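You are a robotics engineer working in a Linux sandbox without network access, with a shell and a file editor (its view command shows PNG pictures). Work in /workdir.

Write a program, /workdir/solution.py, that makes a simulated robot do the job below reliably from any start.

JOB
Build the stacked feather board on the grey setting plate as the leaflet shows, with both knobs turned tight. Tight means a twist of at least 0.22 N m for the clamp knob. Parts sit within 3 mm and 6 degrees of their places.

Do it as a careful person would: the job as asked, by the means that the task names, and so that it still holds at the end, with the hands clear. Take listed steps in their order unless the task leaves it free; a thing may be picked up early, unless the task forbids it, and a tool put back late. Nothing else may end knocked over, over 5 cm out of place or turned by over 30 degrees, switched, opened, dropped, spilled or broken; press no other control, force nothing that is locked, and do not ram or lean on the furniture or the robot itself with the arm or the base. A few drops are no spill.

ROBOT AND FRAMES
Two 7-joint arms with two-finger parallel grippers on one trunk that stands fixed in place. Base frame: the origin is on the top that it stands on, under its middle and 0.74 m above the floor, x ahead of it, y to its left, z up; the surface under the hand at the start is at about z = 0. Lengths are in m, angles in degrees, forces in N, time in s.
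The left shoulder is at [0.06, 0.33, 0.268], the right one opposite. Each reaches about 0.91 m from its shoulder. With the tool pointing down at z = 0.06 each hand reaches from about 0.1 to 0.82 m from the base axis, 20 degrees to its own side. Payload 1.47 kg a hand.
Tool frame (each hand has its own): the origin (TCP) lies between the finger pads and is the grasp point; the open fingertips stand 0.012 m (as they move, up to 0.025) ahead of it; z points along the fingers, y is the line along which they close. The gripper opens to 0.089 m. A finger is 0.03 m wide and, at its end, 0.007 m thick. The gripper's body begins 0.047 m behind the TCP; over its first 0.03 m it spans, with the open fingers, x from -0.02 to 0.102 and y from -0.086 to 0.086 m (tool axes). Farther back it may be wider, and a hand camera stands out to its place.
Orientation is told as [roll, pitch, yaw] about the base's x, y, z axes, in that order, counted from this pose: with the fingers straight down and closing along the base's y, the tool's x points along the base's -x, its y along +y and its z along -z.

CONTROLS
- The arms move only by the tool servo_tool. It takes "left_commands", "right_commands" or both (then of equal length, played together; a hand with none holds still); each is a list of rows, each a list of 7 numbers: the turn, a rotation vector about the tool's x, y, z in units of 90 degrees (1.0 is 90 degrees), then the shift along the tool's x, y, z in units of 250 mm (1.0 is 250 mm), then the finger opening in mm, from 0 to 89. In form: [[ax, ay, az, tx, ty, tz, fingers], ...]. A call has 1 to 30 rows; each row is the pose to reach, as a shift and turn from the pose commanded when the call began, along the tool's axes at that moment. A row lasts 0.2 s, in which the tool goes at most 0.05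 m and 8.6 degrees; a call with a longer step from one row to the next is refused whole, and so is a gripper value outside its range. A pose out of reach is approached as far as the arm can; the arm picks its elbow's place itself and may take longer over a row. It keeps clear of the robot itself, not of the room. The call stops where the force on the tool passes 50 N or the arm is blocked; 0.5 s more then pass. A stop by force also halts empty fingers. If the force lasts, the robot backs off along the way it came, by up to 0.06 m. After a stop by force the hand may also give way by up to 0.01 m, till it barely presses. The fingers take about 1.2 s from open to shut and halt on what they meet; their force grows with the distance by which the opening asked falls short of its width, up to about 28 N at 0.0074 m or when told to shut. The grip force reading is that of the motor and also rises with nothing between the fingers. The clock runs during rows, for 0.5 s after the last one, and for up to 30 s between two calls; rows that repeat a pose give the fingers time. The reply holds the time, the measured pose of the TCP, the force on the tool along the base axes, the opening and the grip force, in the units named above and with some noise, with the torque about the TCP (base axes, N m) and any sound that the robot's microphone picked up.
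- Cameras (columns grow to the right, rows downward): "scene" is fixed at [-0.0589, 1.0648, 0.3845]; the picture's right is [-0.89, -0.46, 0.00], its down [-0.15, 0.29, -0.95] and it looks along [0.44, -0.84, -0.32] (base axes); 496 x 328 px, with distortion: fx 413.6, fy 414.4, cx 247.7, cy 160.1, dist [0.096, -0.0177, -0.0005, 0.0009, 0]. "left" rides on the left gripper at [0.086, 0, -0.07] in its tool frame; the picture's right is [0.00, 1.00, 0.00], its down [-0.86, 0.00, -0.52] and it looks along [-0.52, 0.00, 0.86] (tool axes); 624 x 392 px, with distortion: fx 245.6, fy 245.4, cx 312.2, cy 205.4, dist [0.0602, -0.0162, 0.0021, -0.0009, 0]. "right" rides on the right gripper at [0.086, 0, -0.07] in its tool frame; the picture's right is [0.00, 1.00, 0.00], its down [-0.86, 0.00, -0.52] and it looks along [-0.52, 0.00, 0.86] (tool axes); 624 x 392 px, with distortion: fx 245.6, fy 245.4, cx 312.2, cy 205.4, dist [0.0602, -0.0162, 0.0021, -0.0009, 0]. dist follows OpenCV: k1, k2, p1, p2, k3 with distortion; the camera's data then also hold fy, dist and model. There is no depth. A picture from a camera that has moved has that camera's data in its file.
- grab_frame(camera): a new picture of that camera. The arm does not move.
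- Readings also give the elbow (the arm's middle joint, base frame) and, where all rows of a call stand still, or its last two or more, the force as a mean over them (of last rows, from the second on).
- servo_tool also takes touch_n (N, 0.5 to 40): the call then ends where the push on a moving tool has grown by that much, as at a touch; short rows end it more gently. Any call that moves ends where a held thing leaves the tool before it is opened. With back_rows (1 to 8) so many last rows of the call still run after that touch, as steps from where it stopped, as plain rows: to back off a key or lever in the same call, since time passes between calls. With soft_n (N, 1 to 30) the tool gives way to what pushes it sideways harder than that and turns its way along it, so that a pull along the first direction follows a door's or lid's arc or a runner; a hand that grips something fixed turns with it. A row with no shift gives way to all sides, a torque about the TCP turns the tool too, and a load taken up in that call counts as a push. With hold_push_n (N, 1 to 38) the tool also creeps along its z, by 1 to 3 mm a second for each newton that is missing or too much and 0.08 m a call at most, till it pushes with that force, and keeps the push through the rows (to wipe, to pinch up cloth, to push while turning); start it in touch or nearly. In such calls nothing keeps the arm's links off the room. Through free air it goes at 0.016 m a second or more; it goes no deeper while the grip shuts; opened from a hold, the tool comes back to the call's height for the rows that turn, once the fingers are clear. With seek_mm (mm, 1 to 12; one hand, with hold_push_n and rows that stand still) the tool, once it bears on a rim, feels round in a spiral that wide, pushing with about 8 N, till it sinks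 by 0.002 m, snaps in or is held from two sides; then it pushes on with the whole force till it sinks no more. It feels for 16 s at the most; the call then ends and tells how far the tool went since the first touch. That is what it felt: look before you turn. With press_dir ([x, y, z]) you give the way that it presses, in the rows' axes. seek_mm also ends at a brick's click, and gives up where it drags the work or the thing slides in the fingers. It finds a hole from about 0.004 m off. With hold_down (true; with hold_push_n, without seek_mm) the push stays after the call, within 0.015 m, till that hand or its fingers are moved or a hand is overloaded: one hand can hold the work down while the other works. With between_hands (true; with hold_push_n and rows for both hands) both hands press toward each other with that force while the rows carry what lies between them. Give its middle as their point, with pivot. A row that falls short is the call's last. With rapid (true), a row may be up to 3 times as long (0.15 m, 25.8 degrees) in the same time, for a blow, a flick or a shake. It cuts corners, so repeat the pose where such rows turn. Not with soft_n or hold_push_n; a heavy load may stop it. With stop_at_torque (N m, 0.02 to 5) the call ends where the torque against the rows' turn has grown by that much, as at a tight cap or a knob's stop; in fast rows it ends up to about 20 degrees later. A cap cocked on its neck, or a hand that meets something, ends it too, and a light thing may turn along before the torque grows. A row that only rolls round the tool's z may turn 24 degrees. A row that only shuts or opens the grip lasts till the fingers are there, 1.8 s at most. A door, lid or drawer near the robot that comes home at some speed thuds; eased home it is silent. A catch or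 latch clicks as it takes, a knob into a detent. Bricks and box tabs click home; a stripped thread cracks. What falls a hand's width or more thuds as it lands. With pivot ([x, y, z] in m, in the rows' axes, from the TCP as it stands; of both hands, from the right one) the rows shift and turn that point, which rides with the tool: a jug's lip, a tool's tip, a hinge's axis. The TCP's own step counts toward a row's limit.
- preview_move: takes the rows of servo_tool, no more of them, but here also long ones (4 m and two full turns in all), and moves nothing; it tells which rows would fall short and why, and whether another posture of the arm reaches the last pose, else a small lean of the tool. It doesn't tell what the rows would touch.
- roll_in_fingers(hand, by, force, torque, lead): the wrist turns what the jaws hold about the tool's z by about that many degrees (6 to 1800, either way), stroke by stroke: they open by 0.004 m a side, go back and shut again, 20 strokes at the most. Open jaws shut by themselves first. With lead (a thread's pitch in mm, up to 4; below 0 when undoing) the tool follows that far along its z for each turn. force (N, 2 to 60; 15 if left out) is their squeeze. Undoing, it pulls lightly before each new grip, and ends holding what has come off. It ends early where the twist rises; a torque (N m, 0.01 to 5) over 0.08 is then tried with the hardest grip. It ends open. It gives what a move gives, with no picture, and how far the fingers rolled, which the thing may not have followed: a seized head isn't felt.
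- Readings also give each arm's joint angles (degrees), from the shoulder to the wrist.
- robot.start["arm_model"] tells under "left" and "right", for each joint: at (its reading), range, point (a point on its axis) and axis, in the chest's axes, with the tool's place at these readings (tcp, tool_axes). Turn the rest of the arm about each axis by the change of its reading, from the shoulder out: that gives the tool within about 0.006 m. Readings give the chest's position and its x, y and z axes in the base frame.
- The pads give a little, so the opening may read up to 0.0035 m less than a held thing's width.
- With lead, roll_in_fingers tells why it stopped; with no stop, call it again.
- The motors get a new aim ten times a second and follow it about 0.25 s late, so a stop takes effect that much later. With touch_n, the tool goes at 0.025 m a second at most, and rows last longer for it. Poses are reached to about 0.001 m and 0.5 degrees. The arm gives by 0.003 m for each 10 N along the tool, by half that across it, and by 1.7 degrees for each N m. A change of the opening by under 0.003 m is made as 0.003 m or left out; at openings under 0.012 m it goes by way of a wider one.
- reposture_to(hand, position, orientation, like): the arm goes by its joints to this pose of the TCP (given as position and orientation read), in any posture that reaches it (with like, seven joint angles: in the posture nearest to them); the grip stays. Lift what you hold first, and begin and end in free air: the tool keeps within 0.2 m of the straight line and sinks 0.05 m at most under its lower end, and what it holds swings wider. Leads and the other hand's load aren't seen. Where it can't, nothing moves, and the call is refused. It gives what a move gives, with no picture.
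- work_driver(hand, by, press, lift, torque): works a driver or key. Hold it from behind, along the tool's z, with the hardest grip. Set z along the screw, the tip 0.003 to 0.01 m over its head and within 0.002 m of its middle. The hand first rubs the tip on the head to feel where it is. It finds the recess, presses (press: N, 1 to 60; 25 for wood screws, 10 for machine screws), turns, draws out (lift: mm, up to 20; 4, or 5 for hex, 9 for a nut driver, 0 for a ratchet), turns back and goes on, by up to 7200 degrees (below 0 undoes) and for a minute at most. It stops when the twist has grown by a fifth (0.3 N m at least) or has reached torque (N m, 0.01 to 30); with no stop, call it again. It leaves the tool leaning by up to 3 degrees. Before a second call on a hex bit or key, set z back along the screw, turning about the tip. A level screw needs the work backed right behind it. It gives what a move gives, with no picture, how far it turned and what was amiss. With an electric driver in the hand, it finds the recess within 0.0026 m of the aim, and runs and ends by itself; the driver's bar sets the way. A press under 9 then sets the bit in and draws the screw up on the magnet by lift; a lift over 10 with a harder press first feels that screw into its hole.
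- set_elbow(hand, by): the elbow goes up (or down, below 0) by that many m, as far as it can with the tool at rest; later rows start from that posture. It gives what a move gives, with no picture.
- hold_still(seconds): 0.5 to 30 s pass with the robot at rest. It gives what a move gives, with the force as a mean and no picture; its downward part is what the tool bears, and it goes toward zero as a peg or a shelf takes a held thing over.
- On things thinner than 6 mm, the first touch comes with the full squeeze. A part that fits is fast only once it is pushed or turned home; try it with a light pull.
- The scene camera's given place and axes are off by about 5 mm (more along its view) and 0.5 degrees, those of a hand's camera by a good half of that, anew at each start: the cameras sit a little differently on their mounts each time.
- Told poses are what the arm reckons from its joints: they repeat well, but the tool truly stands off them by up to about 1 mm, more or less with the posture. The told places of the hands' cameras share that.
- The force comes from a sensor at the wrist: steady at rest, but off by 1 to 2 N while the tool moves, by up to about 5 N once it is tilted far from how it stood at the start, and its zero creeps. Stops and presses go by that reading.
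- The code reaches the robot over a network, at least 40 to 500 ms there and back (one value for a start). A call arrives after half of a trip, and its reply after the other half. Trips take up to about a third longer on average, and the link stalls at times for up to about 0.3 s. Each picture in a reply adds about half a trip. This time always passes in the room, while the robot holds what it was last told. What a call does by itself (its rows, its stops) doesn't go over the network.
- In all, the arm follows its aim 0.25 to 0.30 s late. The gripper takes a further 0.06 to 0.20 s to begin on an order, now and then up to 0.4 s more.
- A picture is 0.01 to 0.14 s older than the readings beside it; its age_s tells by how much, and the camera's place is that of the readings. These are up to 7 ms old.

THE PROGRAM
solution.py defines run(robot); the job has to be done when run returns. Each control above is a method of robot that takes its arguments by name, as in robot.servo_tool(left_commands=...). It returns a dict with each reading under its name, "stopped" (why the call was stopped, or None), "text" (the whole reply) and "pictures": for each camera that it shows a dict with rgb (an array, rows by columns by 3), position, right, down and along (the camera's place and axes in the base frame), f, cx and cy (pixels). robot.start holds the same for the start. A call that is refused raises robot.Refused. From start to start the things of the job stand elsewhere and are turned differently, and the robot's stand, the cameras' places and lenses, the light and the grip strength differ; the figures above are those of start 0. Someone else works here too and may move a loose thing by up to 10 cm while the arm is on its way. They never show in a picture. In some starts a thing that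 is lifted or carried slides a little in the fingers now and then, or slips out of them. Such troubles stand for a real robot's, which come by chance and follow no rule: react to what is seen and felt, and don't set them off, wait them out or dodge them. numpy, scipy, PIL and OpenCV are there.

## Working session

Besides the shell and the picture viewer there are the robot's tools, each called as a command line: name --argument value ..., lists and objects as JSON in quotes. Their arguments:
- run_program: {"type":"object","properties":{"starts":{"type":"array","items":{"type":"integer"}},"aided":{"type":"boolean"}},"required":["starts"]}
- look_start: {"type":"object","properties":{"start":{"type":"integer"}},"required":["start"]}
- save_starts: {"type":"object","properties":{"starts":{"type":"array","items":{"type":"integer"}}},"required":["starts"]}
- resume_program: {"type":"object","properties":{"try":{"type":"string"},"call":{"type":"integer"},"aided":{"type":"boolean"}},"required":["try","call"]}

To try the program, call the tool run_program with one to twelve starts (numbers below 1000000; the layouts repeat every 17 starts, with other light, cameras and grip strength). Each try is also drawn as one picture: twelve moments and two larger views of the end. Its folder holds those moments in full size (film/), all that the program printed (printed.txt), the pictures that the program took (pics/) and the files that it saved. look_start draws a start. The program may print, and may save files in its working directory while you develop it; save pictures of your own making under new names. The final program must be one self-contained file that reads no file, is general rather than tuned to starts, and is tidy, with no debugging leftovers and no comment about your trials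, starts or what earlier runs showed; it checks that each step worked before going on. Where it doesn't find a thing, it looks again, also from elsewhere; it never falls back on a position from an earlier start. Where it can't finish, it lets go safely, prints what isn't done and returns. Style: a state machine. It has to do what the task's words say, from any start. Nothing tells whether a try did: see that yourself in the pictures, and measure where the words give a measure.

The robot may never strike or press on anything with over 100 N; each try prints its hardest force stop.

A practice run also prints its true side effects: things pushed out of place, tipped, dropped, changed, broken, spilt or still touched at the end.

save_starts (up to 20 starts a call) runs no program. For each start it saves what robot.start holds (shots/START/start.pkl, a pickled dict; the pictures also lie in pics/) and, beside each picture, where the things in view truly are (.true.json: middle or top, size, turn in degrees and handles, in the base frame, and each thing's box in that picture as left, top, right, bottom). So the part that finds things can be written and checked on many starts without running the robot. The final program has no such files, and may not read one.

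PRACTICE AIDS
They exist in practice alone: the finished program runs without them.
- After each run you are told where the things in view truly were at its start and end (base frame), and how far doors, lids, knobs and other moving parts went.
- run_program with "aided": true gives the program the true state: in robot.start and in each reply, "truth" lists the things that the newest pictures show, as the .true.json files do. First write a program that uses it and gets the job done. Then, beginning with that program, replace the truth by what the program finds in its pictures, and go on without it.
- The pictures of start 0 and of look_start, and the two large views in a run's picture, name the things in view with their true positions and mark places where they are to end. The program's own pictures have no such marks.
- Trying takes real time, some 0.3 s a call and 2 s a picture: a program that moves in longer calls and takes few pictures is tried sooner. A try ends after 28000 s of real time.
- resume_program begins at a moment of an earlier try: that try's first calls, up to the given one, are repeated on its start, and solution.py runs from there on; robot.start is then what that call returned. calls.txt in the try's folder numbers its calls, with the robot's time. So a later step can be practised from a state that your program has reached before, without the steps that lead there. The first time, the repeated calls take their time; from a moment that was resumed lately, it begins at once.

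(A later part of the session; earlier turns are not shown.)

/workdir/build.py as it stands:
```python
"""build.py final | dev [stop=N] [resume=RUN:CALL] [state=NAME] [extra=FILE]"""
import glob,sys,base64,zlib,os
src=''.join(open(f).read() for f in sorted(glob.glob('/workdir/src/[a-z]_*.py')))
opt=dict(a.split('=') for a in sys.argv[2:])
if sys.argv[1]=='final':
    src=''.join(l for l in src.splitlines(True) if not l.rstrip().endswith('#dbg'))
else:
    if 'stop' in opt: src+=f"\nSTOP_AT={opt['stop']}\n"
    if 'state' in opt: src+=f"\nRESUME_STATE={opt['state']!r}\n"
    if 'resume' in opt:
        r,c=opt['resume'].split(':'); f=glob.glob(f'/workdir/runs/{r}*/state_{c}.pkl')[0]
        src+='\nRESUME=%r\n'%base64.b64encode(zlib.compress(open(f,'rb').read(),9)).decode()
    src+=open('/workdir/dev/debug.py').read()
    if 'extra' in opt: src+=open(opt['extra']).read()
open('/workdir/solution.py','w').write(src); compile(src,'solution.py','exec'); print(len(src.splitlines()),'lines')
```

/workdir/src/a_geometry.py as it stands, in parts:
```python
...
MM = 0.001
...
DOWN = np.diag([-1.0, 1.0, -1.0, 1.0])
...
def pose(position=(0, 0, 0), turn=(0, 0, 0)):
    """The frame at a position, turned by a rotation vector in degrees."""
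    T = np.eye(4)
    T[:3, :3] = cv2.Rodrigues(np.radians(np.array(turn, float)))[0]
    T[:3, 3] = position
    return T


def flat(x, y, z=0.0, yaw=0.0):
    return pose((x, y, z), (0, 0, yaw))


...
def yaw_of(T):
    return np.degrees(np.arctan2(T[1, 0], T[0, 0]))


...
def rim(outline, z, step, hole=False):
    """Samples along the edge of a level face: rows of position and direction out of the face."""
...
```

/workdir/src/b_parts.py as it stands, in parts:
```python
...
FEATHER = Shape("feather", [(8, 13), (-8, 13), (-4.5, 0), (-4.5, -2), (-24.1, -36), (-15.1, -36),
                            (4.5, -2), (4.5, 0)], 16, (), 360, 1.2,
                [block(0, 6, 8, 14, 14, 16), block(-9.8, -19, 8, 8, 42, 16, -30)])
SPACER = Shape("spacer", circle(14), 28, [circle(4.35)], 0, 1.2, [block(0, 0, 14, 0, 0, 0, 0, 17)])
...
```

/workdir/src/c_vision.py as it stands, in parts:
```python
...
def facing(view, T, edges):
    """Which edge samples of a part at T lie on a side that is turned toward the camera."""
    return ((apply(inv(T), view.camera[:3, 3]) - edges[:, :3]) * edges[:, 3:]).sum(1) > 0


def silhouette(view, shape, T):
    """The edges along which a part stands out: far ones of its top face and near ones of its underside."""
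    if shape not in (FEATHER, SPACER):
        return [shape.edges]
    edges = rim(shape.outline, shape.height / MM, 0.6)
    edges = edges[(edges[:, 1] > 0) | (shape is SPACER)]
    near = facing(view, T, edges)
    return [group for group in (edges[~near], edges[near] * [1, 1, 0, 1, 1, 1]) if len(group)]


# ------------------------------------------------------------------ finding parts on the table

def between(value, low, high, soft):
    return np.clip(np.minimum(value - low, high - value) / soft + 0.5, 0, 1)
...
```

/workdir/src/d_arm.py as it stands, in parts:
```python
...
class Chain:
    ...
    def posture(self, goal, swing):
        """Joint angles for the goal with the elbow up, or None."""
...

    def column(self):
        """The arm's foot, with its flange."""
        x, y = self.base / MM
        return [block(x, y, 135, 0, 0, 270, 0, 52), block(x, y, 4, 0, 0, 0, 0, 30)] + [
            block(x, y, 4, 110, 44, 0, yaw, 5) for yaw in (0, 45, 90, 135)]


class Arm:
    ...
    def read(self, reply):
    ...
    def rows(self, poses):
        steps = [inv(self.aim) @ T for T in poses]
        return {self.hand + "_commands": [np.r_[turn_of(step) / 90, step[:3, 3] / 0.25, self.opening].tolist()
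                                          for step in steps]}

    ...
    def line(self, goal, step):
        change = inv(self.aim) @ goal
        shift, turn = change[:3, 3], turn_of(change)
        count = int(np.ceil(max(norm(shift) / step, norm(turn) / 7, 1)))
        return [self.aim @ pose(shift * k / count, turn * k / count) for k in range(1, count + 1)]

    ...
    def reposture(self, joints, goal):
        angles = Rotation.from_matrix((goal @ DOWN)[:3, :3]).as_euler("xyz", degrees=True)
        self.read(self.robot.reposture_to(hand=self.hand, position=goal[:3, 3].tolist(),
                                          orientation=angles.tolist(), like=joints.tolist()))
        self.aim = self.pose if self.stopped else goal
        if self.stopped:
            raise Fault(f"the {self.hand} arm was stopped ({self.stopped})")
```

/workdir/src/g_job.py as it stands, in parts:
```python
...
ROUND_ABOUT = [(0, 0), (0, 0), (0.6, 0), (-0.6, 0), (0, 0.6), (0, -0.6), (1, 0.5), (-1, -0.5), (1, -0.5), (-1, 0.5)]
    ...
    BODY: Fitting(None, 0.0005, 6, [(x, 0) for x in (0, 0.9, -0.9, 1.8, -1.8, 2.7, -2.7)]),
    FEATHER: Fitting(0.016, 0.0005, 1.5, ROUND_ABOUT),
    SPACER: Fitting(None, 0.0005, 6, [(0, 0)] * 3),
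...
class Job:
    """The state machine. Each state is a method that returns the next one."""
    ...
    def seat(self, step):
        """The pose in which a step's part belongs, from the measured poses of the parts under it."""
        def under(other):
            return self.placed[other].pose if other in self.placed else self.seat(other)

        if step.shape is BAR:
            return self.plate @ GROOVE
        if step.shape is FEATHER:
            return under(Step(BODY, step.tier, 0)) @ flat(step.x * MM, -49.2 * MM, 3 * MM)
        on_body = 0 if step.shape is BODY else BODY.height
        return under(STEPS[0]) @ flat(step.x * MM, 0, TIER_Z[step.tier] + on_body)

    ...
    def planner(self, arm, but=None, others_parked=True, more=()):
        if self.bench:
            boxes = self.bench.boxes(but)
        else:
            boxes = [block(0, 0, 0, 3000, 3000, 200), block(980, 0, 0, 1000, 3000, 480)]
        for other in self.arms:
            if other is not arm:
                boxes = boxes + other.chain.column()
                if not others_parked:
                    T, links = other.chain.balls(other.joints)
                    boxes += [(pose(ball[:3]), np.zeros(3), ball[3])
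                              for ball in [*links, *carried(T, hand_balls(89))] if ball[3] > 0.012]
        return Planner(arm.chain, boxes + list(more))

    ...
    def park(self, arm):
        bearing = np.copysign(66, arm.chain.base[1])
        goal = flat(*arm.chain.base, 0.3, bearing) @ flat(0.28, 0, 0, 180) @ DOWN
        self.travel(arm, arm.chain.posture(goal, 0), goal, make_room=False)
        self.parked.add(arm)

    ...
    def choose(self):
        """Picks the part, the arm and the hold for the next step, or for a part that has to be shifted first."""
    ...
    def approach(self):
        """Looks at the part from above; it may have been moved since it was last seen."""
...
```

resume_program --try "014_start0" --call 88 --aided true

```text
start 0: the program ran to its end; ended at 203 s after 36 calls; force stops 0; side effects: fb feather is still touched; picture: runs/015_start0/film.png
truly, at the start (base frame, m): mitre bar middle [0.441, 0.225, 0.045], turned -91.0 degrees; feather board body middle [0.232, 0.51, 0.01], turned -99.0 degrees; feather middle [0.392, -0.022, 0.008], turned 152.0 degrees; feather middle [0.503, 0.154, 0.008], turned -108.0 degrees; feather middle [0.339, 0.053, 0.008], turned -179.0 degrees; feather middle [0.188, 0.163, 0.008], turned -107.0 degrees; feather board body middle [0.433, 0.463, 0.01], turned 103.0 degrees; feather middle [0.417, 0.066, 0.008], turned -73.0 degrees; feather middle [0.187, 0.038, 0.008], turned 179.0 degrees; feather middle [0.27, -0.006, 0.008], turned 37.0 degrees; feather middle [0.498, -0.102, 0.008], turned 166.0 degrees; spacer middle [0.224, 0.242, 0.014], turned -171.0 degrees; spacer middle [0.488, 0.292, 0.014], turned -143.0 degrees; clamp knob middle [0.324, -0.211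, 0.013], turned 79.0 degrees; clamp knob middle [0.614, -0.189, 0.013], turned 53.0 degrees; feather board leaflet middle [0.644, 0.22, 0.133], turned -90.0 degrees
truly, at the end (base frame, m): mitre bar middle [0.35, 0.22, 0.053], turned -90.0 degrees; feather board body middle [0.342, 0.22, 0.028], turned -90.0 degrees; feather middle [0.392, -0.022, 0.008], turned 152.0 degrees; feather middle [0.503, 0.154, 0.008], turned -108.0 degrees; feather middle [0.339, 0.053, 0.008], turned -179.0 degrees; feather middle [0.198, 0.231, 0.055], turned -91.0 degrees; feather board body middle [0.433, 0.463, 0.01], turned 103.0 degrees; feather middle [0.417, 0.066, 0.008], turned -73.0 degrees; feather middle [0.187, 0.038, 0.008], turned 179.0 degrees; feather middle [0.27, -0.006, 0.008], turned 37.0 degrees; feather middle [0.498, -0.102, 0.008], turned 166.0 degrees; spacer middle [0.224, 0.242, 0.014], turned -171.0 degrees; spacer middle [0.488, 0.292, 0.014], turned -143.0 degrees; clamp knob middle [0.324, -0.211, 0.013], turned 79.0 degrees; clamp knob middle [0.614, -0.189, 0.013], turned 53.0 degrees; handle knob middle [0.33, -0.619, 0.076], turned -90.0 degrees
```

```bash
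cd /workdir && ./lg 015
```

```text
== /workdir/runs/015_start0
 (0, -56.0) feather [0.2 0.15] left [10. -73. 38. 167. 36. 83. -28.] gap 35 lean 0
 gap 8.1 [-0.07 0.25 0.24] [0.28 -0.09 0.52]
feather on table [(True, np.float64(-0.3), np.float64(0.7)), (True, np.float64(-0.1), np.float64(0.5))]
 gap 8.1 [0.7 -0.5 0. ] [0.08 0.09 0. ]
head on body [(True, np.float64(0.1), np.float64(0.9)), (True, np.float64(-0.1), np.float64(0.8))]
whole on body [(True, np.float64(0.1), np.float64(0.8)), (True, np.float64(-0.2), np.float64(0.7))]
Traceback (most recent call last):
 File "solution.py", line 1315, in run
 job.run(getattr(job, globals().get('RESUME_STATE') or n))
 ~~~~~~~^^^^^^^^^^^^^^^^^^^^^^^^^^^^^^^^^^^^^^^^^^^^^^^^^^
 File "solution.py", line 930, in run
 state = state()
 File "solution.py", line 1338, in _exp
 touch('feather on table near', T1 @ inv(self.in_hand))
 ~~~~~^^^^^^^^^^^^^^^^^^^^^^^^^^^^^^^^^^^^^^^^^^^^^^^^^
 File "solution.py", line 1326, in touch
 arm.glide(raised(T, 0.03)); arm.glide(raised(T, 0.003)); out = []
 ~~~~~~~~~^^^^^^^^^^^^^^^^^
 File "solution.py", line 592, in glide
 raise Fault(f"the {self.hand} hand did not get there ({self.stopped})")
<run_path>.Fault: the left hand did not get there (None)
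```

```bash
cd /workdir && python - <<'E'
p='src/c_vision.py'; s=open(p).read()
a=s.index('def silhouette'); b=s.index('\n\n# ------------------------------------------------------------------ finding parts')
s=s[:a]+'''def silhouette(view, shape, T):
    """The edges along which a held part stands out.

    Those of a feather's head or a spacer are the far ones of its top and the near ones above its lead-in."""
    if shape not in (FEATHER, SPACER):
        return [shape.edges]
    top, low = (rim(shape.outline, z, 0.6) for z in (shape.height / MM, 1.6 * (shape is FEATHER)))
    head, near = (top[:, 1] > 0) | (shape is SPACER), facing(view, T, top)
    return [top[head & ~near], low[head & near]]
'''+s[b:]
open(p,'w').write(s)
p='src/g_job.py'; s=open(p).read()
s=s.replace("-49.2 * MM","-49.15 * MM").replace("0.0005, 1.5, ROUND_ABOUT","0.0005, 2.5, ROUND_ABOUT")
s=s.replace("boxes = boxes + other.chain.column()","boxes = boxes + other.chain.column(20)")
open(p,'w').write(s)
p='src/d_arm.py'; s=open(p).read()
s=s.replace("def column(self):","def column(self, margin=0):").replace("0, 52), block","0, 52 + margin), block")
open(p,'w').write(s)
E
python build.py dev resume=014:342
```

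```text
1320 lines
```

resume_program --try "014_start0" --call 342 --aided true

```text
start 0: the program ran to its end; ended at 472 s after 3 calls; force stops 0; side effects: none; picture: runs/016_start0/film.png
truly, at the start (base frame, m): mitre bar middle [0.441, 0.225, 0.045], turned -91.0 degrees; feather board body middle [0.232, 0.51, 0.01], turned -99.0 degrees; feather middle [0.392, -0.022, 0.008], turned 152.0 degrees; feather middle [0.503, 0.154, 0.008], turned -108.0 degrees; feather middle [0.339, 0.053, 0.008], turned -179.0 degrees; feather middle [0.188, 0.163, 0.008], turned -107.0 degrees; feather board body middle [0.433, 0.463, 0.01], turned 103.0 degrees; feather middle [0.417, 0.066, 0.008], turned -73.0 degrees; feather middle [0.187, 0.038, 0.008], turned 179.0 degrees; feather middle [0.27, -0.006, 0.008], turned 37.0 degrees; feather middle [0.498, -0.102, 0.008], turned 166.0 degrees; spacer middle [0.224, 0.242, 0.014], turned -171.0 degrees; spacer middle [0.488, 0.292, 0.014], turned -143.0 degrees; clamp knob middle [0.324, -0.211, 0.013], turned 79.0 degrees; clamp knob middle [0.614, -0.189, 0.013], turned 53.0 degrees; feather board leaflet middle [0.644, 0.22, 0.133], turned -90.0 degrees
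truly, at the end (base frame, m): mitre bar middle [0.35, 0.22, 0.053], turned -90.0 degrees; feather board body middle [0.346, 0.219, 0.028], turned -90.0 degrees; feather middle [0.392, -0.022, 0.008], turned 152.0 degrees; feather middle [0.292, 0.25, 0.029], turned -90.0 degrees; feather middle [0.293, 0.155, 0.029], turned -90.0 degrees; feather middle [0.137, -0.213, 0.008], turned 116.0 degrees; feather middle [0.292, 0.282, 0.029], turned -90.0 degrees; feather board body middle [0.433, 0.463, 0.01], turned 103.0 degrees; feather middle [0.055, -0.098, 0.008], turned 60.0 degrees; feather middle [0.292, 0.219, 0.029], turned -90.0 degrees; feather middle [0.292, 0.187, 0.029], turned -90.0 degrees; feather middle [0.27, -0.006, 0.008], turned 37.0 degrees; feather middle [0.498, -0.102, 0.008], turned 166.0 degrees; spacer middle [0.224, 0.242, 0.014], turned -171.0 degrees; spacer middle [0.35, 0.298, 0.051], turned -172.0 degrees; clamp knob middle [0.324, -0.211, 0.013], turned 79.0 degrees
```

```bash
cd /workdir && ./lg 016 "^   gap"
```

```text
== /workdir/runs/016_start0
[choose call 342 t 466]
 (0, 78.0) spacer [0.22 0.24] right [74. 27. -0. 91. 0. 63. 44.] gap 13 lean 0
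Traceback (most recent call last):
 File "solution.py", line 1314, in run
 job.run(getattr(job, globals().get('RESUME_STATE') or n))
 ~~~~~~~^^^^^^^^^^^^^^^^^^^^^^^^^^^^^^^^^^^^^^^^^^^^^^^^^^
 File "solution.py", line 931, in run
 state = state()
 File "solution.py", line 1137, in approach
 self.travel(arm, pick.joints, pick.hover)
 ~~~~~~~~~~~^^^^^^^^^^^^^^^^^^^^^^^^^^^^^^
 File "solution.py", line 989, in travel
 arm.reposture(joints, goal)
 ~~~~~~~~~~~~~^^^^^^^^^^^^^^
 File "solution.py", line 627, in reposture
 self.read(self.robot.reposture_to(hand=self.hand, position=goal[:3, 3].tolist(),
 ~~~~~~~~~~~~~~~~~~~~~~~^^^^^^^^^^^^^^^^^^^^^^^^^^^^^^^^^^^^^^^^^^^^^^^
 File "solution.py", line 1283, in g
 out = f(**k)
Refused: it found no way there; nothing moved
```

```bash
cd /workdir && cat > dev/x1.py <<'E'

def _exp(self):
    left, arm = self.arms
    self.choose(); pick = self.plan.pick
    print(pick.hover[:3, 3], yaw_of(pick.hover @ DOWN))
    try: self.approach()
    except Exception as e: print(e)
    print(arm.joints, arm.pose[:3, 3], left.joints)
    for bearing, r in ((66, 0.28), (100, 0.3), (30, 0.45)):
        goal = flat(*left.chain.base, 0.3, bearing) @ flat(r, 0, 0, 180) @ DOWN
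        left.reposture(left.chain.posture(goal, 0), goal)
        for T in (pick.hover, pick.goal, pick.hover @ flat(0, 0, 0, 90), flat(0.03, -0.02) @ pick.hover):
            print(bearing, self.robot.preview_move(**arm.rows(arm.line(T, 0.03)))["text"][:300])
Job.exp = _exp
E
python build.py dev resume=014:342 state=exp extra=dev/x1.py
```

```text
1336 lines
```

resume_program --try "014_start0" --call 342 --aided true

```text
start 0: the program ran to its end; ended at 480 s after 18 calls; force stops 0; side effects: none; picture: runs/017_start0/film.png
truly, at the start (base frame, m): mitre bar middle [0.441, 0.225, 0.045], turned -91.0 degrees; feather board body middle [0.232, 0.51, 0.01], turned -99.0 degrees; feather middle [0.392, -0.022, 0.008], turned 152.0 degrees; feather middle [0.503, 0.154, 0.008], turned -108.0 degrees; feather middle [0.339, 0.053, 0.008], turned -179.0 degrees; feather middle [0.188, 0.163, 0.008], turned -107.0 degrees; feather board body middle [0.433, 0.463, 0.01], turned 103.0 degrees; feather middle [0.417, 0.066, 0.008], turned -73.0 degrees; feather middle [0.187, 0.038, 0.008], turned 179.0 degrees; feather middle [0.27, -0.006, 0.008], turned 37.0 degrees; feather middle [0.498, -0.102, 0.008], turned 166.0 degrees; spacer middle [0.224, 0.242, 0.014], turned -171.0 degrees; spacer middle [0.488, 0.292, 0.014], turned -143.0 degrees; clamp knob middle [0.324, -0.211, 0.013], turned 79.0 degrees; clamp knob middle [0.614, -0.189, 0.013], turned 53.0 degrees; feather board leaflet middle [0.644, 0.22, 0.133], turned -90.0 degrees
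truly, at the end (base frame, m): mitre bar middle [0.35, 0.22, 0.053], turned -90.0 degrees; feather board body middle [0.346, 0.219, 0.028], turned -90.0 degrees; feather middle [0.392, -0.022, 0.008], turned 152.0 degrees; feather middle [0.292, 0.25, 0.029], turned -90.0 degrees; feather middle [0.293, 0.155, 0.029], turned -90.0 degrees; feather middle [0.137, -0.213, 0.008], turned 116.0 degrees; feather middle [0.292, 0.282, 0.029], turned -90.0 degrees; feather board body middle [0.433, 0.463, 0.01], turned 103.0 degrees; feather middle [0.055, -0.098, 0.008], turned 60.0 degrees; feather middle [0.292, 0.219, 0.029], turned -90.0 degrees; feather middle [0.292, 0.187, 0.029], turned -90.0 degrees; feather middle [0.27, -0.006, 0.008], turned 37.0 degrees; feather middle [0.498, -0.102, 0.008], turned 166.0 degrees; spacer middle [0.224, 0.242, 0.014], turned -171.0 degrees; spacer middle [0.35, 0.298, 0.051], turned -172.0 degrees; clamp knob middle [0.324, -0.211, 0.013], turned 79.0 degrees
```

```bash
cd /workdir && W=330 ./lg 017 "^   gap"
```

```text
== /workdir/runs/017_start0
[0.22 0.24 0.17] -149.99999999999997
 (0, 78.0) spacer [0.22 0.24] right [74. 27. -0. 91. 0. 63. 44.] gap 13 lean 0
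it found no way there; nothing moved
[2.8 -6.3 0.9 114.7 0.1 71.9 21.6] [0.5 -0.3 0.28] [-66.4 -39.8 0.2 139.2 0.2 80.5 -0.2]
66 every row is in reach
66 every row is in reach
66 right hand would fall short: row 21 (row 21: the arm would meet the other arm; short by 0.012 m and 1.0 degrees; no clear posture reaches the last pose from here; it does with the tool turned by [-7.0, 13.0, 0.0] degrees about the base axes)
66 every row is in reach
100 right hand would fall short: row 21 (row 21: the arm would meet the other arm; short by 0.017 m and 1.0 degrees; no clear posture reaches the last pose from here; it does with the tool turned by [13.0, 8.0, 0.0] degrees about the base axes)
100 every row is in reach
100 right hand would fall short: row 21 (row 21: the arm would meet the other arm; short by 0.011 m and 1.0 degrees; no clear posture reaches the last pose from here; it does with the tool turned by [-7.0, 13.0, 0.0] degrees about the base axes)
100 every row is in reach
30 every row is in reach
30 every row is in reach
30 every row is in reach
30 every row is in reach
```

```bash
cd /workdir && sed -i 's/np.copysign(66, arm/np.copysign(52, arm/; s/flat(0.28, 0, 0, 180) @ DOWN/flat(0.42, 0, 0, 180) @ DOWN/' src/g_job.py && python build.py dev resume=014:342
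```

```text
1320 lines
```

resume_program --try "014_start0" --call 342 --aided true

```text
start 0: the program ran to its end; ended at 620 s after 106 calls; force stops 0; side effects: none; picture: runs/018_start0/film.png
truly, at the start (base frame, m): mitre bar middle [0.441, 0.225, 0.045], turned -91.0 degrees; feather board body middle [0.232, 0.51, 0.01], turned -99.0 degrees; feather middle [0.392, -0.022, 0.008], turned 152.0 degrees; feather middle [0.503, 0.154, 0.008], turned -108.0 degrees; feather middle [0.339, 0.053, 0.008], turned -179.0 degrees; feather middle [0.188, 0.163, 0.008], turned -107.0 degrees; feather board body middle [0.433, 0.463, 0.01], turned 103.0 degrees; feather middle [0.417, 0.066, 0.008], turned -73.0 degrees; feather middle [0.187, 0.038, 0.008], turned 179.0 degrees; feather middle [0.27, -0.006, 0.008], turned 37.0 degrees; feather middle [0.498, -0.102, 0.008], turned 166.0 degrees; spacer middle [0.224, 0.242, 0.014], turned -171.0 degrees; spacer middle [0.488, 0.292, 0.014], turned -143.0 degrees; clamp knob middle [0.324, -0.211, 0.013], turned 79.0 degrees; clamp knob middle [0.614, -0.189, 0.013], turned 53.0 degrees; feather board leaflet middle [0.644, 0.22, 0.133], turned -90.0 degrees
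truly, at the end (base frame, m): mitre bar middle [0.35, 0.22, 0.053], turned -90.0 degrees; feather board body middle [0.346, 0.219, 0.028], turned -90.0 degrees; feather middle [0.289, 0.25, 0.076], turned -90.0 degrees; feather middle [0.292, 0.251, 0.029], turned -90.0 degrees; feather middle [0.293, 0.155, 0.029], turned -90.0 degrees; feather middle [0.292, 0.283, 0.029], turned -90.0 degrees; feather board body middle [0.343, 0.219, 0.075], turned -90.0 degrees; feather middle [0.055, -0.098, 0.008], turned 60.0 degrees; feather middle [0.292, 0.219, 0.029], turned -90.0 degrees; feather middle [0.292, 0.187, 0.029], turned -90.0 degrees; feather middle [0.27, -0.006, 0.008], turned 37.0 degrees; feather middle [0.288, 0.282, 0.076], turned -90.0 degrees; spacer middle [0.35, 0.142, 0.051], turned -142.0 degrees; spacer middle [0.35, 0.298, 0.051], turned -172.0 degrees; clamp knob middle [0.324, -0.211, 0.013], turned 79.0 degrees; clamp knob middle [0.614, -0.189, 0.013], turned 53.0 degrees
```

```bash
cd /workdir && ./lg 018 "^   gap"
```

```text
== /workdir/runs/018_start0
[choose call 342 t 466]
 (0, 78.0) spacer [0.22 0.24] right [74. 27. -0. 91. 0. 63. 44.] gap 13 lean 0
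 base [0.72 -0.69 -0.66] [0. 0. -0.01] 0.25 0.88
 held [-0.7 0.05 -0. ] [-0. -0. -0.] 0.50 0.81
 enter (0, 0) [-0.24 -0.17 -4.2 ] [-0.2 0.3 0.3] False
 lowered [-0.14 -0.11 -0.4 ] [-0.5 0.5 -0.3] False
 check spacer [-0.09 -0.1 0. ] [0. 0. 0.] 0.50 0.97
[choose call 369 t 508]
 (1, 0) body [0.43 0.46] left [-19. -5. 0. 133. 0. 52. 84.] gap 41 lean 0
 base [-0. 0.07 -0.4 ] [0. 0. 0.01] 0.08 0.24
 held [0.7 -0.47 0. ] [0. -0. 0.] 0.65 0.51
 enter (0, 0) [-0.71 -0.15 -4.3 ] [-0.2 0. -0.3] False
 lowered [-0.11 -0.01 0.1 ] [0.5 0.1 -0.9] False
 check body [0.39 0.03 0. ] [0. 0. -0.2] 0.82 0.99
[choose call 399 t 554]
 (1, -56.0) feather [0.49 -0.11] left [43. 30. 0. 85. 0. 65. -90.] gap 38 lean 0
 base [-0.24 -0.34 -0.09] [0. 0. 0.36] 0.49 0.75
 held [-0.03 0.05 -0. ] [0. -0. 0.] 0.79 0.72
 enter (0, 0) [-0.07 -0.12 -4.66] [-0.4 0.4 0.3] False
 lowered [-0.22 -0.13 0.2 ] [1. -0.1 1.4] False
 check body [0.59 -0.43 0. ] [0. 0. -0.01] 0.55 0.96
 check feather [-0.16 0.36 0. ] [0. 0. 0.37] 0.68 0.92
[choose call 425 t 591]
 (1, -24.0) feather [0.38 -0.03] left [45. 6. 0. 119. 0. 54. -102.] gap 38 lean 0
 base [0.09 -0.41 -0.24] [0. 0. 0.28] 0.58 0.77
 held [-0. 0.1 -0. ] [-0. -0. 0.] 0.81 0.65
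 enter (0, 0) [0.47 -0.07 -3.81] [0.1 -0.3 -0.4] False
 lowered [0.1 -0.2 -0.3] [1.1 -0.1 1.1] False
 check body [0.81 -0.58 0. ] [0. 0. 0.29] 0.60 0.96
 check feather [-0.09 0.42 0. ] [0. 0. 0.24] 0.68 0.95
[choose call 447 t 620]
 (1, 8.0) feather [0.12 -0.21] left [81. 18. 0. 103. 0. 58. -103.] gap 19 lean 0
Traceback (most recent call last):
 File "solution.py", line 1314, in run
 job.run(getattr(job, globals().get('RESUME_STATE') or n))
 ~~~~~~~^^^^^^^^^^^^^^^^^^^^^^^^^^^^^^^^^^^^^^^^^^^^^^^^^^
 File "solution.py", line 931, in run
 state = state()
 File "solution.py", line 1137, in approach
 self.travel(arm, pick.joints, pick.hover)
 ~~~~~~~~~~~^^^^^^^^^^^^^^^^^^^^^^^^^^^^^^
 File "solution.py", line 989, in travel
 arm.reposture(joints, goal)
 ~~~~~~~~~~~~~^^^^^^^^^^^^^^
 File "solution.py", line 627, in reposture
 self.read(self.robot.reposture_to(hand=self.hand, position=goal[:3, 3].tolist(),
 ~~~~~~~~~~~~~~~~~~~~~~~^^^^^^^^^^^^^^^^^^^^^^^^^^^^^^^^^^^^^^^^^^^^^^^
 File "solution.py", line 1283, in g
 out = f(**k)
Refused: it found no way there; nothing moved
```

```bash
cd /workdir; ls; wc -l src/*; cat build.py; cat lg
```

```text
build.py
dev
lg
pics
runs
shots
solution.py
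src
start0
v
  102 src/a_geometry.py
   69 src/b_parts.py
  254 src/c_vision.py
  206 src/d_arm.py
  152 src/e_bench.py
  109 src/f_plan.py
  374 src/g_job.py
 1266 total
"""build.py final | dev [stop=N] [resume=RUN:CALL] [state=NAME] [extra=FILE]"""
import glob,sys,base64,zlib,os
src=''.join(open(f).read() for f in sorted(glob.glob('/workdir/src/[a-z]_*.py')))
opt=dict(a.split('=') for a in sys.argv[2:])
if sys.argv[1]=='final':
    src=''.join(l for l in src.splitlines(True) if not l.rstrip().endswith('#dbg'))
else:
    if 'stop' in opt: src+=f"\nSTOP_AT={opt['stop']}\n"
    if 'state' in opt: src+=f"\nRESUME_STATE={opt['state']!r}\n"
    if 'resume' in opt:
        r,c=opt['resume'].split(':'); f=glob.glob(f'/workdir/runs/{r}*/state_{c}.pkl')[0]
        src+='\nRESUME=%r\n'%base64.b64encode(zlib.compress(open(f,'rb').read(),9)).decode()
    src+=open('/workdir/dev/debug.py').read()
    if 'extra' in opt: src+=open(opt['extra']).read()
open('/workdir/solution.py','w').write(src); compile(src,'solution.py','exec'); print(len(src.splitlines()),'lines')
#!/bin/bash
# lg RUN [grep -v patterns]
for d in /workdir/runs/$1*; do echo "== $d"; grep -v -e "^   see " -e "^   plate" ${2:+-E -e "$2"} $d/log.txt | sed 's/  */ /g; s/\[ /[/g' | cut -c1-${W:-140}; done
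```

```bash
cd /workdir; cat src/a_geometry.py src/b_parts.py src/c_vision.py
```

```text
import collections
import copy
import functools
import itertools

import cv2
import numpy as np
from scipy import ndimage
from scipy.spatial.transform import Rotation

MM = 0.001
UP = np.array([0.0, 0.0, 1.0])
DOWN = np.diag([-1.0, 1.0, -1.0, 1.0])


# ------------------------------------------------------------------ frames (4 x 4 matrices)

def pose(position=(0, 0, 0), turn=(0, 0, 0)):
    """The frame at a position, turned by a rotation vector in degrees."""
    T = np.eye(4)
    T[:3, :3] = cv2.Rodrigues(np.radians(np.array(turn, float)))[0]
    T[:3, 3] = position
    return T


def flat(x, y, z=0.0, yaw=0.0):
    return pose((x, y, z), (0, 0, yaw))


def raised(T, height):
    return flat(0, 0, height) @ T


def inv(T):
    return np.linalg.inv(T)


def apply(T, points):
    return np.asarray(points, float) @ T[:3, :3].T + T[:3, 3]


def turn_of(T):
    return Rotation.from_matrix(T[:3, :3]).as_rotvec(degrees=True)


def yaw_of(T):
    return np.degrees(np.arctan2(T[1, 0], T[0, 0]))


def tilt_of(T):
    return np.degrees(np.arccos(min(1.0, abs(T[2, 2]))))


def wrap(angle, period=360.0):
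    return (angle + period / 2) % period - period / 2


def norm(v):
    return np.linalg.norm(v, axis=-1)


def apart(A, B):
    """The level distance between two frames."""
    return norm(A[:2, 3] - B[:2, 3])


# ------------------------------------------------------------------ outlines (in mm)

def oblong(width, depth, radius=0.0, x=0.0, y=0.0):
    """The corners of a rectangle with rounded corners, counterclockwise."""
    points = []
    for k, (sx, sy) in enumerate(((1, 1), (-1, 1), (-1, -1), (1, -1))):
        for a in np.radians(90 * k + np.linspace(0, 90, 6 if radius else 1)):
            points.append((x + sx * (width / 2 - radius) + radius * np.cos(a),
                           y + sy * (depth / 2 - radius) + radius * np.sin(a)))
    return np.array(points)


def circle(radius, x=0.0, y=0.0):
    a = np.radians(np.arange(0, 360, 7.5))
    return np.column_stack([x + radius * np.cos(a), y + radius * np.sin(a)])


def lift(outline, z):
    """An outline in mm as points in m at the height z (mm)."""
    return np.column_stack([outline, np.full(len(outline), z)]) * MM


def rim(outline, z, step, hole=False):
    """Samples along the edge of a level face: rows of position and direction out of the face."""
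    a, b = outline, np.roll(outline, -1, axis=0)
    length = norm(b - a)
    end = np.cumsum(length)
    at = np.arange(step / 2, end[-1], step)
    i = np.searchsorted(end, at)
    along = (b - a)[i] / length[i, None]
    points = b[i] - along * (end[i] - at)[:, None]
    outward = np.column_stack([along[:, 1], -along[:, 0], np.zeros(len(i))]) * (-1 if hole else 1)
    directions = (b - a) / np.maximum(length, 1e-9)[:, None]
    corners = a[(directions * np.roll(directions, 1, axis=0)).sum(1) < 0.7]
    clear = np.all(norm(points[:, None] - corners[None]) > 1.2, axis=1)
    return np.hstack([lift(points, z), outward])[clear]


# ------------------------------------------------------------------ the parts
# A part's frame lies in its underside. Seen from the feathers' side, x runs to the right and y away.

class Shape:
    """A part as its top face: outline and holes in mm, with the bulk that the hands must avoid."""

    def __init__(self, name, outline, height, holes=(), period=360, grain=1.5, bulk=(), yaws=None):
        self.name, self.outline, self.holes = name, np.array(outline, float), list(holes)
        self.height, self.period, self.grain = height * MM, period, grain * MM
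        self.edges = np.vstack([rim(self.outline, height, grain * 0.8)]
                               + [rim(hole, height, grain * 0.8, True) for hole in holes])
        self.radius = norm(self.outline).max() * MM
        self.bulk = list(bulk)
        self.yaws = yaws or range(0, max(period, 1), 4 if self.radius > 0.05 else 8)


def block(x, y, z, width, depth, height, yaw=0.0, rounding=0.0):
    """A box given in mm by its middle and size: its frame, half sizes and the rounding around it."""
    return flat(x * MM, y * MM, z * MM, yaw), np.array([width, depth, height]) * MM / 2, rounding * MM


STUD_X = (-78.0, 78.0)
STUD_TOP = 89 * MM
POCKET_X = (-56.0, -24.0, 8.0, 40.0, 72.0)
GROOVE = flat(0, 15 * MM, 9 * MM)

PLATE = Shape("plate", oblong(229.6, 139.6), 18,
              [oblong(191.2, 20.3, 0, 0, 15)] + [circle(3.1, x, y) for x in (-105, 105) for y in (-59, 59)], 360, 4,
              [block(0, 0, 9, 230, 140, 18)], range(-178, 0, 4))
LEAFLET = Shape("leaflet", oblong(420, 60, 0, 0, 30), 0, (), 360, 5,
                [(pose((0, 0.078, 0.133), (60, 0, 0)), np.array([0.21, 0.155, 0.0]), 0.008),
                 block(0, 135, 45, 420, 115, 90, 0, 8)], range(-120, -58, 2))
BAR = Shape("mitre bar", oblong(189.7, 18.7), 9, (), 180, 2,
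            [block(0, 0, 4.5, 190, 19, 9)] + [block(x, 0, 45, 0, 0, 82, 0, 4) for x in STUD_X])
BODY = Shape("body", np.vstack([oblong(190, 97, 10, 0, -0.5)[:12], oblong(190, 97, 3, 0, -0.5)[12:18],
                                [(x + dx, y) for x in POCKET_X
                                 for dx, y in ((-5.1, -49), (-8.8, -35.6), (8.8, -35.6), (5.1, -49))],
                                oblong(190, 97, 3, 0, -0.5)[18:]]), 19,
             [oblong(104, 42, 8, 0, 5)] + [oblong(9, 21, 4.49, x) for x in STUD_X], 360, 2.5,
             [block(0, 37, 9.5, 190, 22, 19), block(0, -32.5, 9.5, 190, 33, 19),
              block(-73.5, -0.5, 9.5, 43, 97, 19), block(73.5, -0.5, 9.5, 43, 97, 19)])
FEATHER = Shape("feather", [(8, 13), (-8, 13), (-4.5, 0), (-4.5, -2), (-24.1, -36), (-15.1, -36),
                            (4.5, -2), (4.5, 0)], 16, (), 360, 1.2,
                [block(0, 6, 8, 14, 14, 16), block(-9.8, -19, 8, 8, 42, 16, -30)])
SPACER = Shape("spacer", circle(14), 28, [circle(4.35)], 0, 1.2, [block(0, 0, 14, 0, 0, 0, 0, 17)])
_LOBES = np.radians(np.arange(0, 360, 4))
KNOB = Shape("knob", (19.5 + 2.4 * np.cos(5 * _LOBES))[:, None]
             * np.column_stack([np.cos(_LOBES), np.sin(_LOBES)]), 25, [circle(6.2)], 72, 1.2,
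             [block(0, 0, 14, 16, 16, 0, 0, 13)])
NEEDED = {BAR: 1, BODY: 2, FEATHER: 10, SPACER: 2, KNOB: 2}


# ------------------------------------------------------------------ the hand

def tip_reach(opening):
    """How far the fingertips stand ahead of the TCP at an opening in mm."""
    return np.sqrt(0.055 ** 2 - (opening * MM / 2 - 0.009) ** 2) - 0.030


def finger_boxes(opening):
    """Corners of boxes around the fingers and their links in the tool's frame."""
    half, tip = opening * MM / 2, tip_reach(opening)
    return [np.array(list(itertools.product((-0.0165, 0.0165), (side * (half + inner), side * (half + outer)),
                                            (tip - low, tip - high))))
            for side in (1, -1)
            for inner, outer, low, high in ((-0.001, 0.008, -0.001, 0.04), (0.0, 0.015, 0.011, 0.04),
                                            (-0.002, 0.024, 0.036, 0.06), (0.0, 0.05, 0.055, 0.085))]


# ------------------------------------------------------------------ pictures

def camera_frame(picture):
    T = np.eye(4)
    axes = np.column_stack([picture["right"], picture["down"], picture["along"]])
    T[:3, :3] = Rotation.from_matrix(axes).as_matrix()
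    T[:3, 3] = picture["position"]
    return T


class View:
    """A picture of a hand's camera, with the tool's pose and a mask of what is hidden in it."""

    def __init__(self, picture, tool, mount, opening):
        self.rgb = picture["rgb"].astype(np.float32)
        self.focal = np.array([picture["f"], picture["fy"]])
        self.centre = np.array([picture["cx"], picture["cy"]])
        self.dist = picture["dist"]
        self.tool, self.mount = tool, mount
        self.hidden = np.ones(self.rgb.shape[:2], np.uint8)
        self.hidden[3:-3, 3:-3] = 0
        self.hide([apply(tool, box) for box in finger_boxes(opening)], 3)

    @property
    def camera(self):
        return self.tool @ self.mount

    def tint(self):
        return against_wood(self.rgb)

    def pixels(self, points):
        """Where points given in the camera's frame show; those far outside the view go off the picture."""
        depth = np.maximum(points[..., 2], 0.003)
        x, y = np.clip(points[..., 0] / depth, -1.9, 1.9), np.clip(points[..., 1] / depth, -1.5, 1.5)
        k1, k2, p1, p2, k3 = self.dist
        r2 = x * x + y * y
        k = 1 + r2 * (k1 + r2 * (k2 + r2 * k3))
        return np.stack([x * k + 2 * p1 * x * y + p2 * (r2 + 2 * x * x),
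                         y * k + 2 * p2 * x * y + p1 * (r2 + 2 * y * y)], -1) * self.focal + self.centre

    def project(self, points):
        return self.pixels(apply(inv(self.camera), points))

    def colours(self, pixels):
        grid = pixels.astype(np.float32)
        return np.maximum(cv2.remap(self.rgb, grid[..., 0], grid[..., 1], cv2.INTER_CUBIC), 0)

    def shows(self, pixels):
        rows, columns = self.hidden.shape
        return self.hidden[np.clip(pixels[..., 1].round(), 0, rows - 1).astype(int),
                           np.clip(pixels[..., 0].round(), 0, columns - 1).astype(int)] == 0

    def hide(self, solids, margin):
        """Masks what lies behind convex solids, each given by its corners."""
        for corners in solids:
            hull = cv2.convexHull(self.project(corners).round().astype(np.int32))
            cv2.fillConvexPoly(self.hidden, hull, 1)
            cv2.polylines(self.hidden, [hull], True, 1, 2 * margin)

    def without(self, solids, margin=3):
        view = copy.copy(self)
        view.hidden = self.hidden.copy()
        view.hide(solids, margin)
        return view


# ------------------------------------------------------------------ fitting edges

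def trace_edges(view, in_camera, edges, reach):
    """Searches across each edge sample for the place where the face's colour ends.

    Returns the pixels found, the search directions, which samples are in sight and which were found."""
    points = apply(in_camera, edges[:, :3])
    outward = edges[:, 3:] @ in_camera[:3, :3].T
    at = view.pixels(points)
    along = view.pixels(points + 1e-4 * np.cross(in_camera[:3, 2], outward)) - at
    along /= np.maximum(norm(along), 1e-9)[:, None]
    across = np.column_stack([along[:, 1], -along[:, 0]])
    across *= np.sign(((view.pixels(points + 1e-4 * outward) - at) * across).sum(1))[:, None]
    seen = view.shows(at - reach * across) & view.shows(at + reach * across)
    if seen.sum() < 5:
        return at, across, seen, np.zeros_like(seen)
    steps = np.arange(-reach - 3, reach + 3.1, 0.5)
    line = at[:, None] + across[:, None] * steps[:, None]
    profile = sum(view.colours(line + k * along[:, None]) for k in (-1, 0, 1)) / 3
    change = norm(profile[:, 7:-3] - profile[:, 3:-7])
    inner, steps = np.log(profile[:, :-10] + 8), steps[5:-5]
    face = np.median(inner[seen, max(0, len(steps) // 2 - 3)], axis=0)
    merit = np.sqrt(change) * np.exp(-0.5 * (norm(inner - face) / 0.45) ** 2 - 0.5 * (steps / reach) ** 2)
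    row, i = np.arange(len(at)), merit[:, 1:-1].argmax(1) + 1
    for _ in range(3):
        i = np.clip(i + (change[row, i + 1] > change[row, i]) - (change[row, i - 1] > change[row, i]),
                    1, len(steps) - 2)
    before, peak, after = change[row, i - 1], change[row, i], change[row, i + 1]
    offset = steps[i] + 0.25 * np.clip((before - after) / np.minimum(before - 2 * peak + after, -1e-6), -2, 2)
    return at + across * offset[:, None], across, seen, seen & (peak > 9) & (np.abs(offset) < reach)


def align(sightings, place, count, reaches):
    """Finds the `count` unknowns, each of unit spread, that lay edge models on their pictures.

    sightings are pairs of a view and edges; place(x) gives for each the model's frame in the camera's.
    Returns the unknowns, the share of the edge in sight and the share of that which matches."""
    x = np.zeros(count)
    for reach in reaches:
        traced = [trace_edges(view, T, edges, reach) for (view, edges), T in zip(sightings, place(x))]

        def misfit(y):
            return np.concatenate([((view.pixels(apply(T, edges[found, :3])) - at[found]) * across[found]).sum(1)
                                   for (view, edges), T, (at, across, _, found)
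                                   in zip(sightings, place(y), traced)])

        for _ in range(3):
            error = misfit(x)
            slope = np.column_stack([(misfit(x + 0.01 * e) - error) / 0.01 for e in np.eye(count)])
            weight = 1 / (1 + (error / (0.2 * reach)) ** 2) ** 1.5 / 0.6 ** 2
            x = x - np.linalg.solve(slope.T @ (slope * weight[:, None]) + np.eye(count),
                                    slope.T @ (weight * error) + x)
    seen = np.concatenate([t[2] for t in traced])
    return x, seen.mean(), (np.abs(misfit(x)) < 0.7).sum() / max(seen.sum(), 8)


Fit = collections.namedtuple("Fit", "pose seen match")


def fit(sightings, guess, spread, reaches=(5, 3, 2, 1.5), axes=np.eye(4)):
    """Refines a pose; spread says how far it may be off along (mm) and about (degrees) axes that ride with it."""
    spread = np.array(spread, float)
    free = np.flatnonzero(spread)
    to_cameras = [inv(view.camera) for view, _ in sightings]

    def moved(x):
        change = np.zeros(6)
        change[free] = x * spread[free]
        return guess @ axes @ pose(change[:3] * MM, change[3:]) @ inv(axes)

    x, seen, match = align(sightings, lambda y: [T @ moved(y) for T in to_cameras], len(free), reaches)
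    return Fit(moved(x), seen, match)


def facing(view, T, edges):
    """Which edge samples of a part at T lie on a side that is turned toward the camera."""
    return ((apply(inv(T), view.camera[:3, 3]) - edges[:, :3]) * edges[:, 3:]).sum(1) > 0


def silhouette(view, shape, T):
    """The edges along which a held part stands out.

    Those of a feather's head or a spacer are the far ones of its top and the near ones above its lead-in."""
    if shape not in (FEATHER, SPACER):
        return [shape.edges]
    top, low = (rim(shape.outline, z, 0.6) for z in (shape.height / MM, 1.6 * (shape is FEATHER)))
    head, near = (top[:, 1] > 0) | (shape is SPACER), facing(view, T, top)
    return [top[head & ~near], low[head & near]]


# ------------------------------------------------------------------ finding parts on the table

def between(value, low, high, soft):
    return np.clip(np.minimum(value - low, high - value) / soft + 0.5, 0, 1)


def colour_range(*bounds):
    """A test of how well tints lie within bounds, each given as low, high and softness."""
    return lambda *tint: np.prod([between(value, *bound) for value, bound in zip(tint, bounds)], axis=0)


WOOD = colour_range((-0.7, 0.3, 0.01), (-0.06, 0.06, 0.01), (-0.09, 0.09, 0.01))
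PAPER = colour_range((-0.25, 2, 0.01), (0.06, 0.3, 0.01), (0.1, 0.45, 0.01))
GREY = colour_range((-1.2, -0.1, 0.2), (0.03, 0.4, 0.05), (0.13, 0.5, 0.08))
BLACK = colour_range((-5, -0.8, 0.3), (-0.1, 0.4, 0.1))
LOOKS = {  # a part's colour, and the least stencil score and edge match at which it counts as found
    PLATE: (GREY, 0.75, 0.5),
    BAR: (colour_range((-0.4, 0.8, 0.15), (0.03, 0.3, 0.05), (0.13, 0.45, 0.08)), 0.6, 0.6),
    BODY: (colour_range((-5, 5, 1), (0.42, 3, 0.2), (0.0, 0.45, 0.1)), 0.33, 0.55),
    FEATHER: (colour_range((0.08, 0.9, 0.14), (0.04, 0.2, 0.05), (0.0, 0.18, 0.05)), 0.33, 0.86),
    SPACER: (colour_range((-0.15, 0.8, 0.2), (0.06, 0.3, 0.05), (0.16, 0.45, 0.08)), 0.33, 0.75),
    KNOB: (lambda *tint: np.maximum(BLACK(*tint), GREY(*tint)), 0.33, 0.55),
}


def tints(rgb):
    """Lightness, green over red and blue over green, as logarithms."""
    log = np.log(rgb + 4)
    return np.stack([log.mean(-1), log[..., 1] - log[..., 0], log[..., 2] - log[..., 1]], -1)


def against_wood(rgb):
    """The picture's tints less those of the bare table near each pixel."""
    tint = tints(cv2.GaussianBlur(rgb, (0, 0), 0.6))
    small = cv2.resize(tint, None, fx=0.25, fy=0.25, interpolation=cv2.INTER_AREA)
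    warmth = -small[..., 1] - small[..., 2]
    lit = (small[..., 0] > 3.9) & (warmth < 0.85)
    usual = np.median(small[lit & (warmth >= np.percentile(warmth[lit], 93) - 0.1)], axis=0)
    bare = ((np.abs(small[..., 1] - usual[1]) < 0.065) & (np.abs(small[..., 2] - usual[2]) < 0.08)
            & (small[..., 0] > usual[0] - 0.7)).astype(np.float32)
    total, weight = 1e-5 * usual, 1e-5
    for width, share in ((7, 1), (25, 0.03)):
        total = total + share * cv2.GaussianBlur(small * bare[..., None], (0, 0), width)
        weight = weight + share * cv2.GaussianBlur(bare, (0, 0), width)[..., None]
    return tint - cv2.resize((total / weight).astype(np.float32), tint.shape[1::-1])


def plan_view(view, image, cells):
    """The image's values at a grid of places, and which of them are in sight."""
    pixels = view.project(cells).astype(np.float32)
    return cv2.remap(image.astype(np.float32), pixels[..., 0], pixels[..., 1], cv2.INTER_LINEAR), view.shows(pixels)


def grid(low, high, height, grain):
    xs, ys = (np.arange(a, b, grain) for a, b in zip(low, high))
    return np.stack(np.meshgrid(xs, ys, [height]), -1)[:, :, 0]


@functools.lru_cache(None)
def stencil(shape, yaw):
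    """Weights that reward the part's colour on its top face and punish it just outside."""
    size = int(shape.radius / shape.grain) + 5
    face = np.zeros((2 * size + 1,) * 2, np.uint8)
    for k, outline in enumerate([shape.outline] + (shape.holes if shape is not PLATE else [])):
        corners = apply(flat(0, 0, 0, yaw), lift(outline, 0))[:, :2] / shape.grain + size
        cv2.fillPoly(face, [(corners * 16).round().astype(np.int32)], int(k == 0), shift=4)
    ring = cv2.dilate(face, np.ones((3, 3), np.uint8), iterations=3) - face
    return (face / face.sum() - ring / ring.sum()).astype(np.float32)


def best_places(image, cells, shape, least):
    """Where the shape's stencil suits a plan view: pairs of pose and score, the best first."""
    best, best_yaw = np.zeros_like(image), np.zeros_like(image)
    for yaw in shape.yaws:
        score = cv2.filter2D(image, -1, stencil(shape, yaw), borderType=cv2.BORDER_CONSTANT)
        best_yaw[score > best] = yaw
        best = np.maximum(best, score)
    peaks = np.argwhere((best > least) & (best == ndimage.maximum_filter(best, int(shape.radius / shape.grain))))
    return [(flat(*cells[row, column, :2], 0, best_yaw[row, column]), best[row, column])
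            for row, column in sorted(peaks, key=lambda cell: -best[tuple(cell)])[:20]]


def detect(view, shape, middle, span):
    """The upright parts of one shape on the table within `span` of `middle`: pairs of pose and match."""
    colour, least_score, least_match = LOOKS[shape]
    cells = grid(middle - span - shape.radius, middle + span + shape.radius, shape.height, shape.grain)
    image, visible = plan_view(view, colour(*np.moveaxis(view.tint, -1, 0)), cells)
    spread, found = (3, 3, 0, 0, 0, 5 if shape.period else 0), []
    for guess, _ in best_places(image * visible, cells, shape, least_score):
        guesses = [guess] + [guess @ flat(0, y * MM, 0, 180) for y in (-6, 3) if shape is BODY]
        result = max((fit([(view, shape.edges)], T, spread, (5, 3, 2, 1.5)) for T in guesses), key=lambda f: f.match)
        if result.seen > 0.85 and result.match > least_match and all(
                apart(result.pose, T) > 0.6 * shape.radius for T, _ in found):
            found.append((result.pose, result.match))
    return found
```

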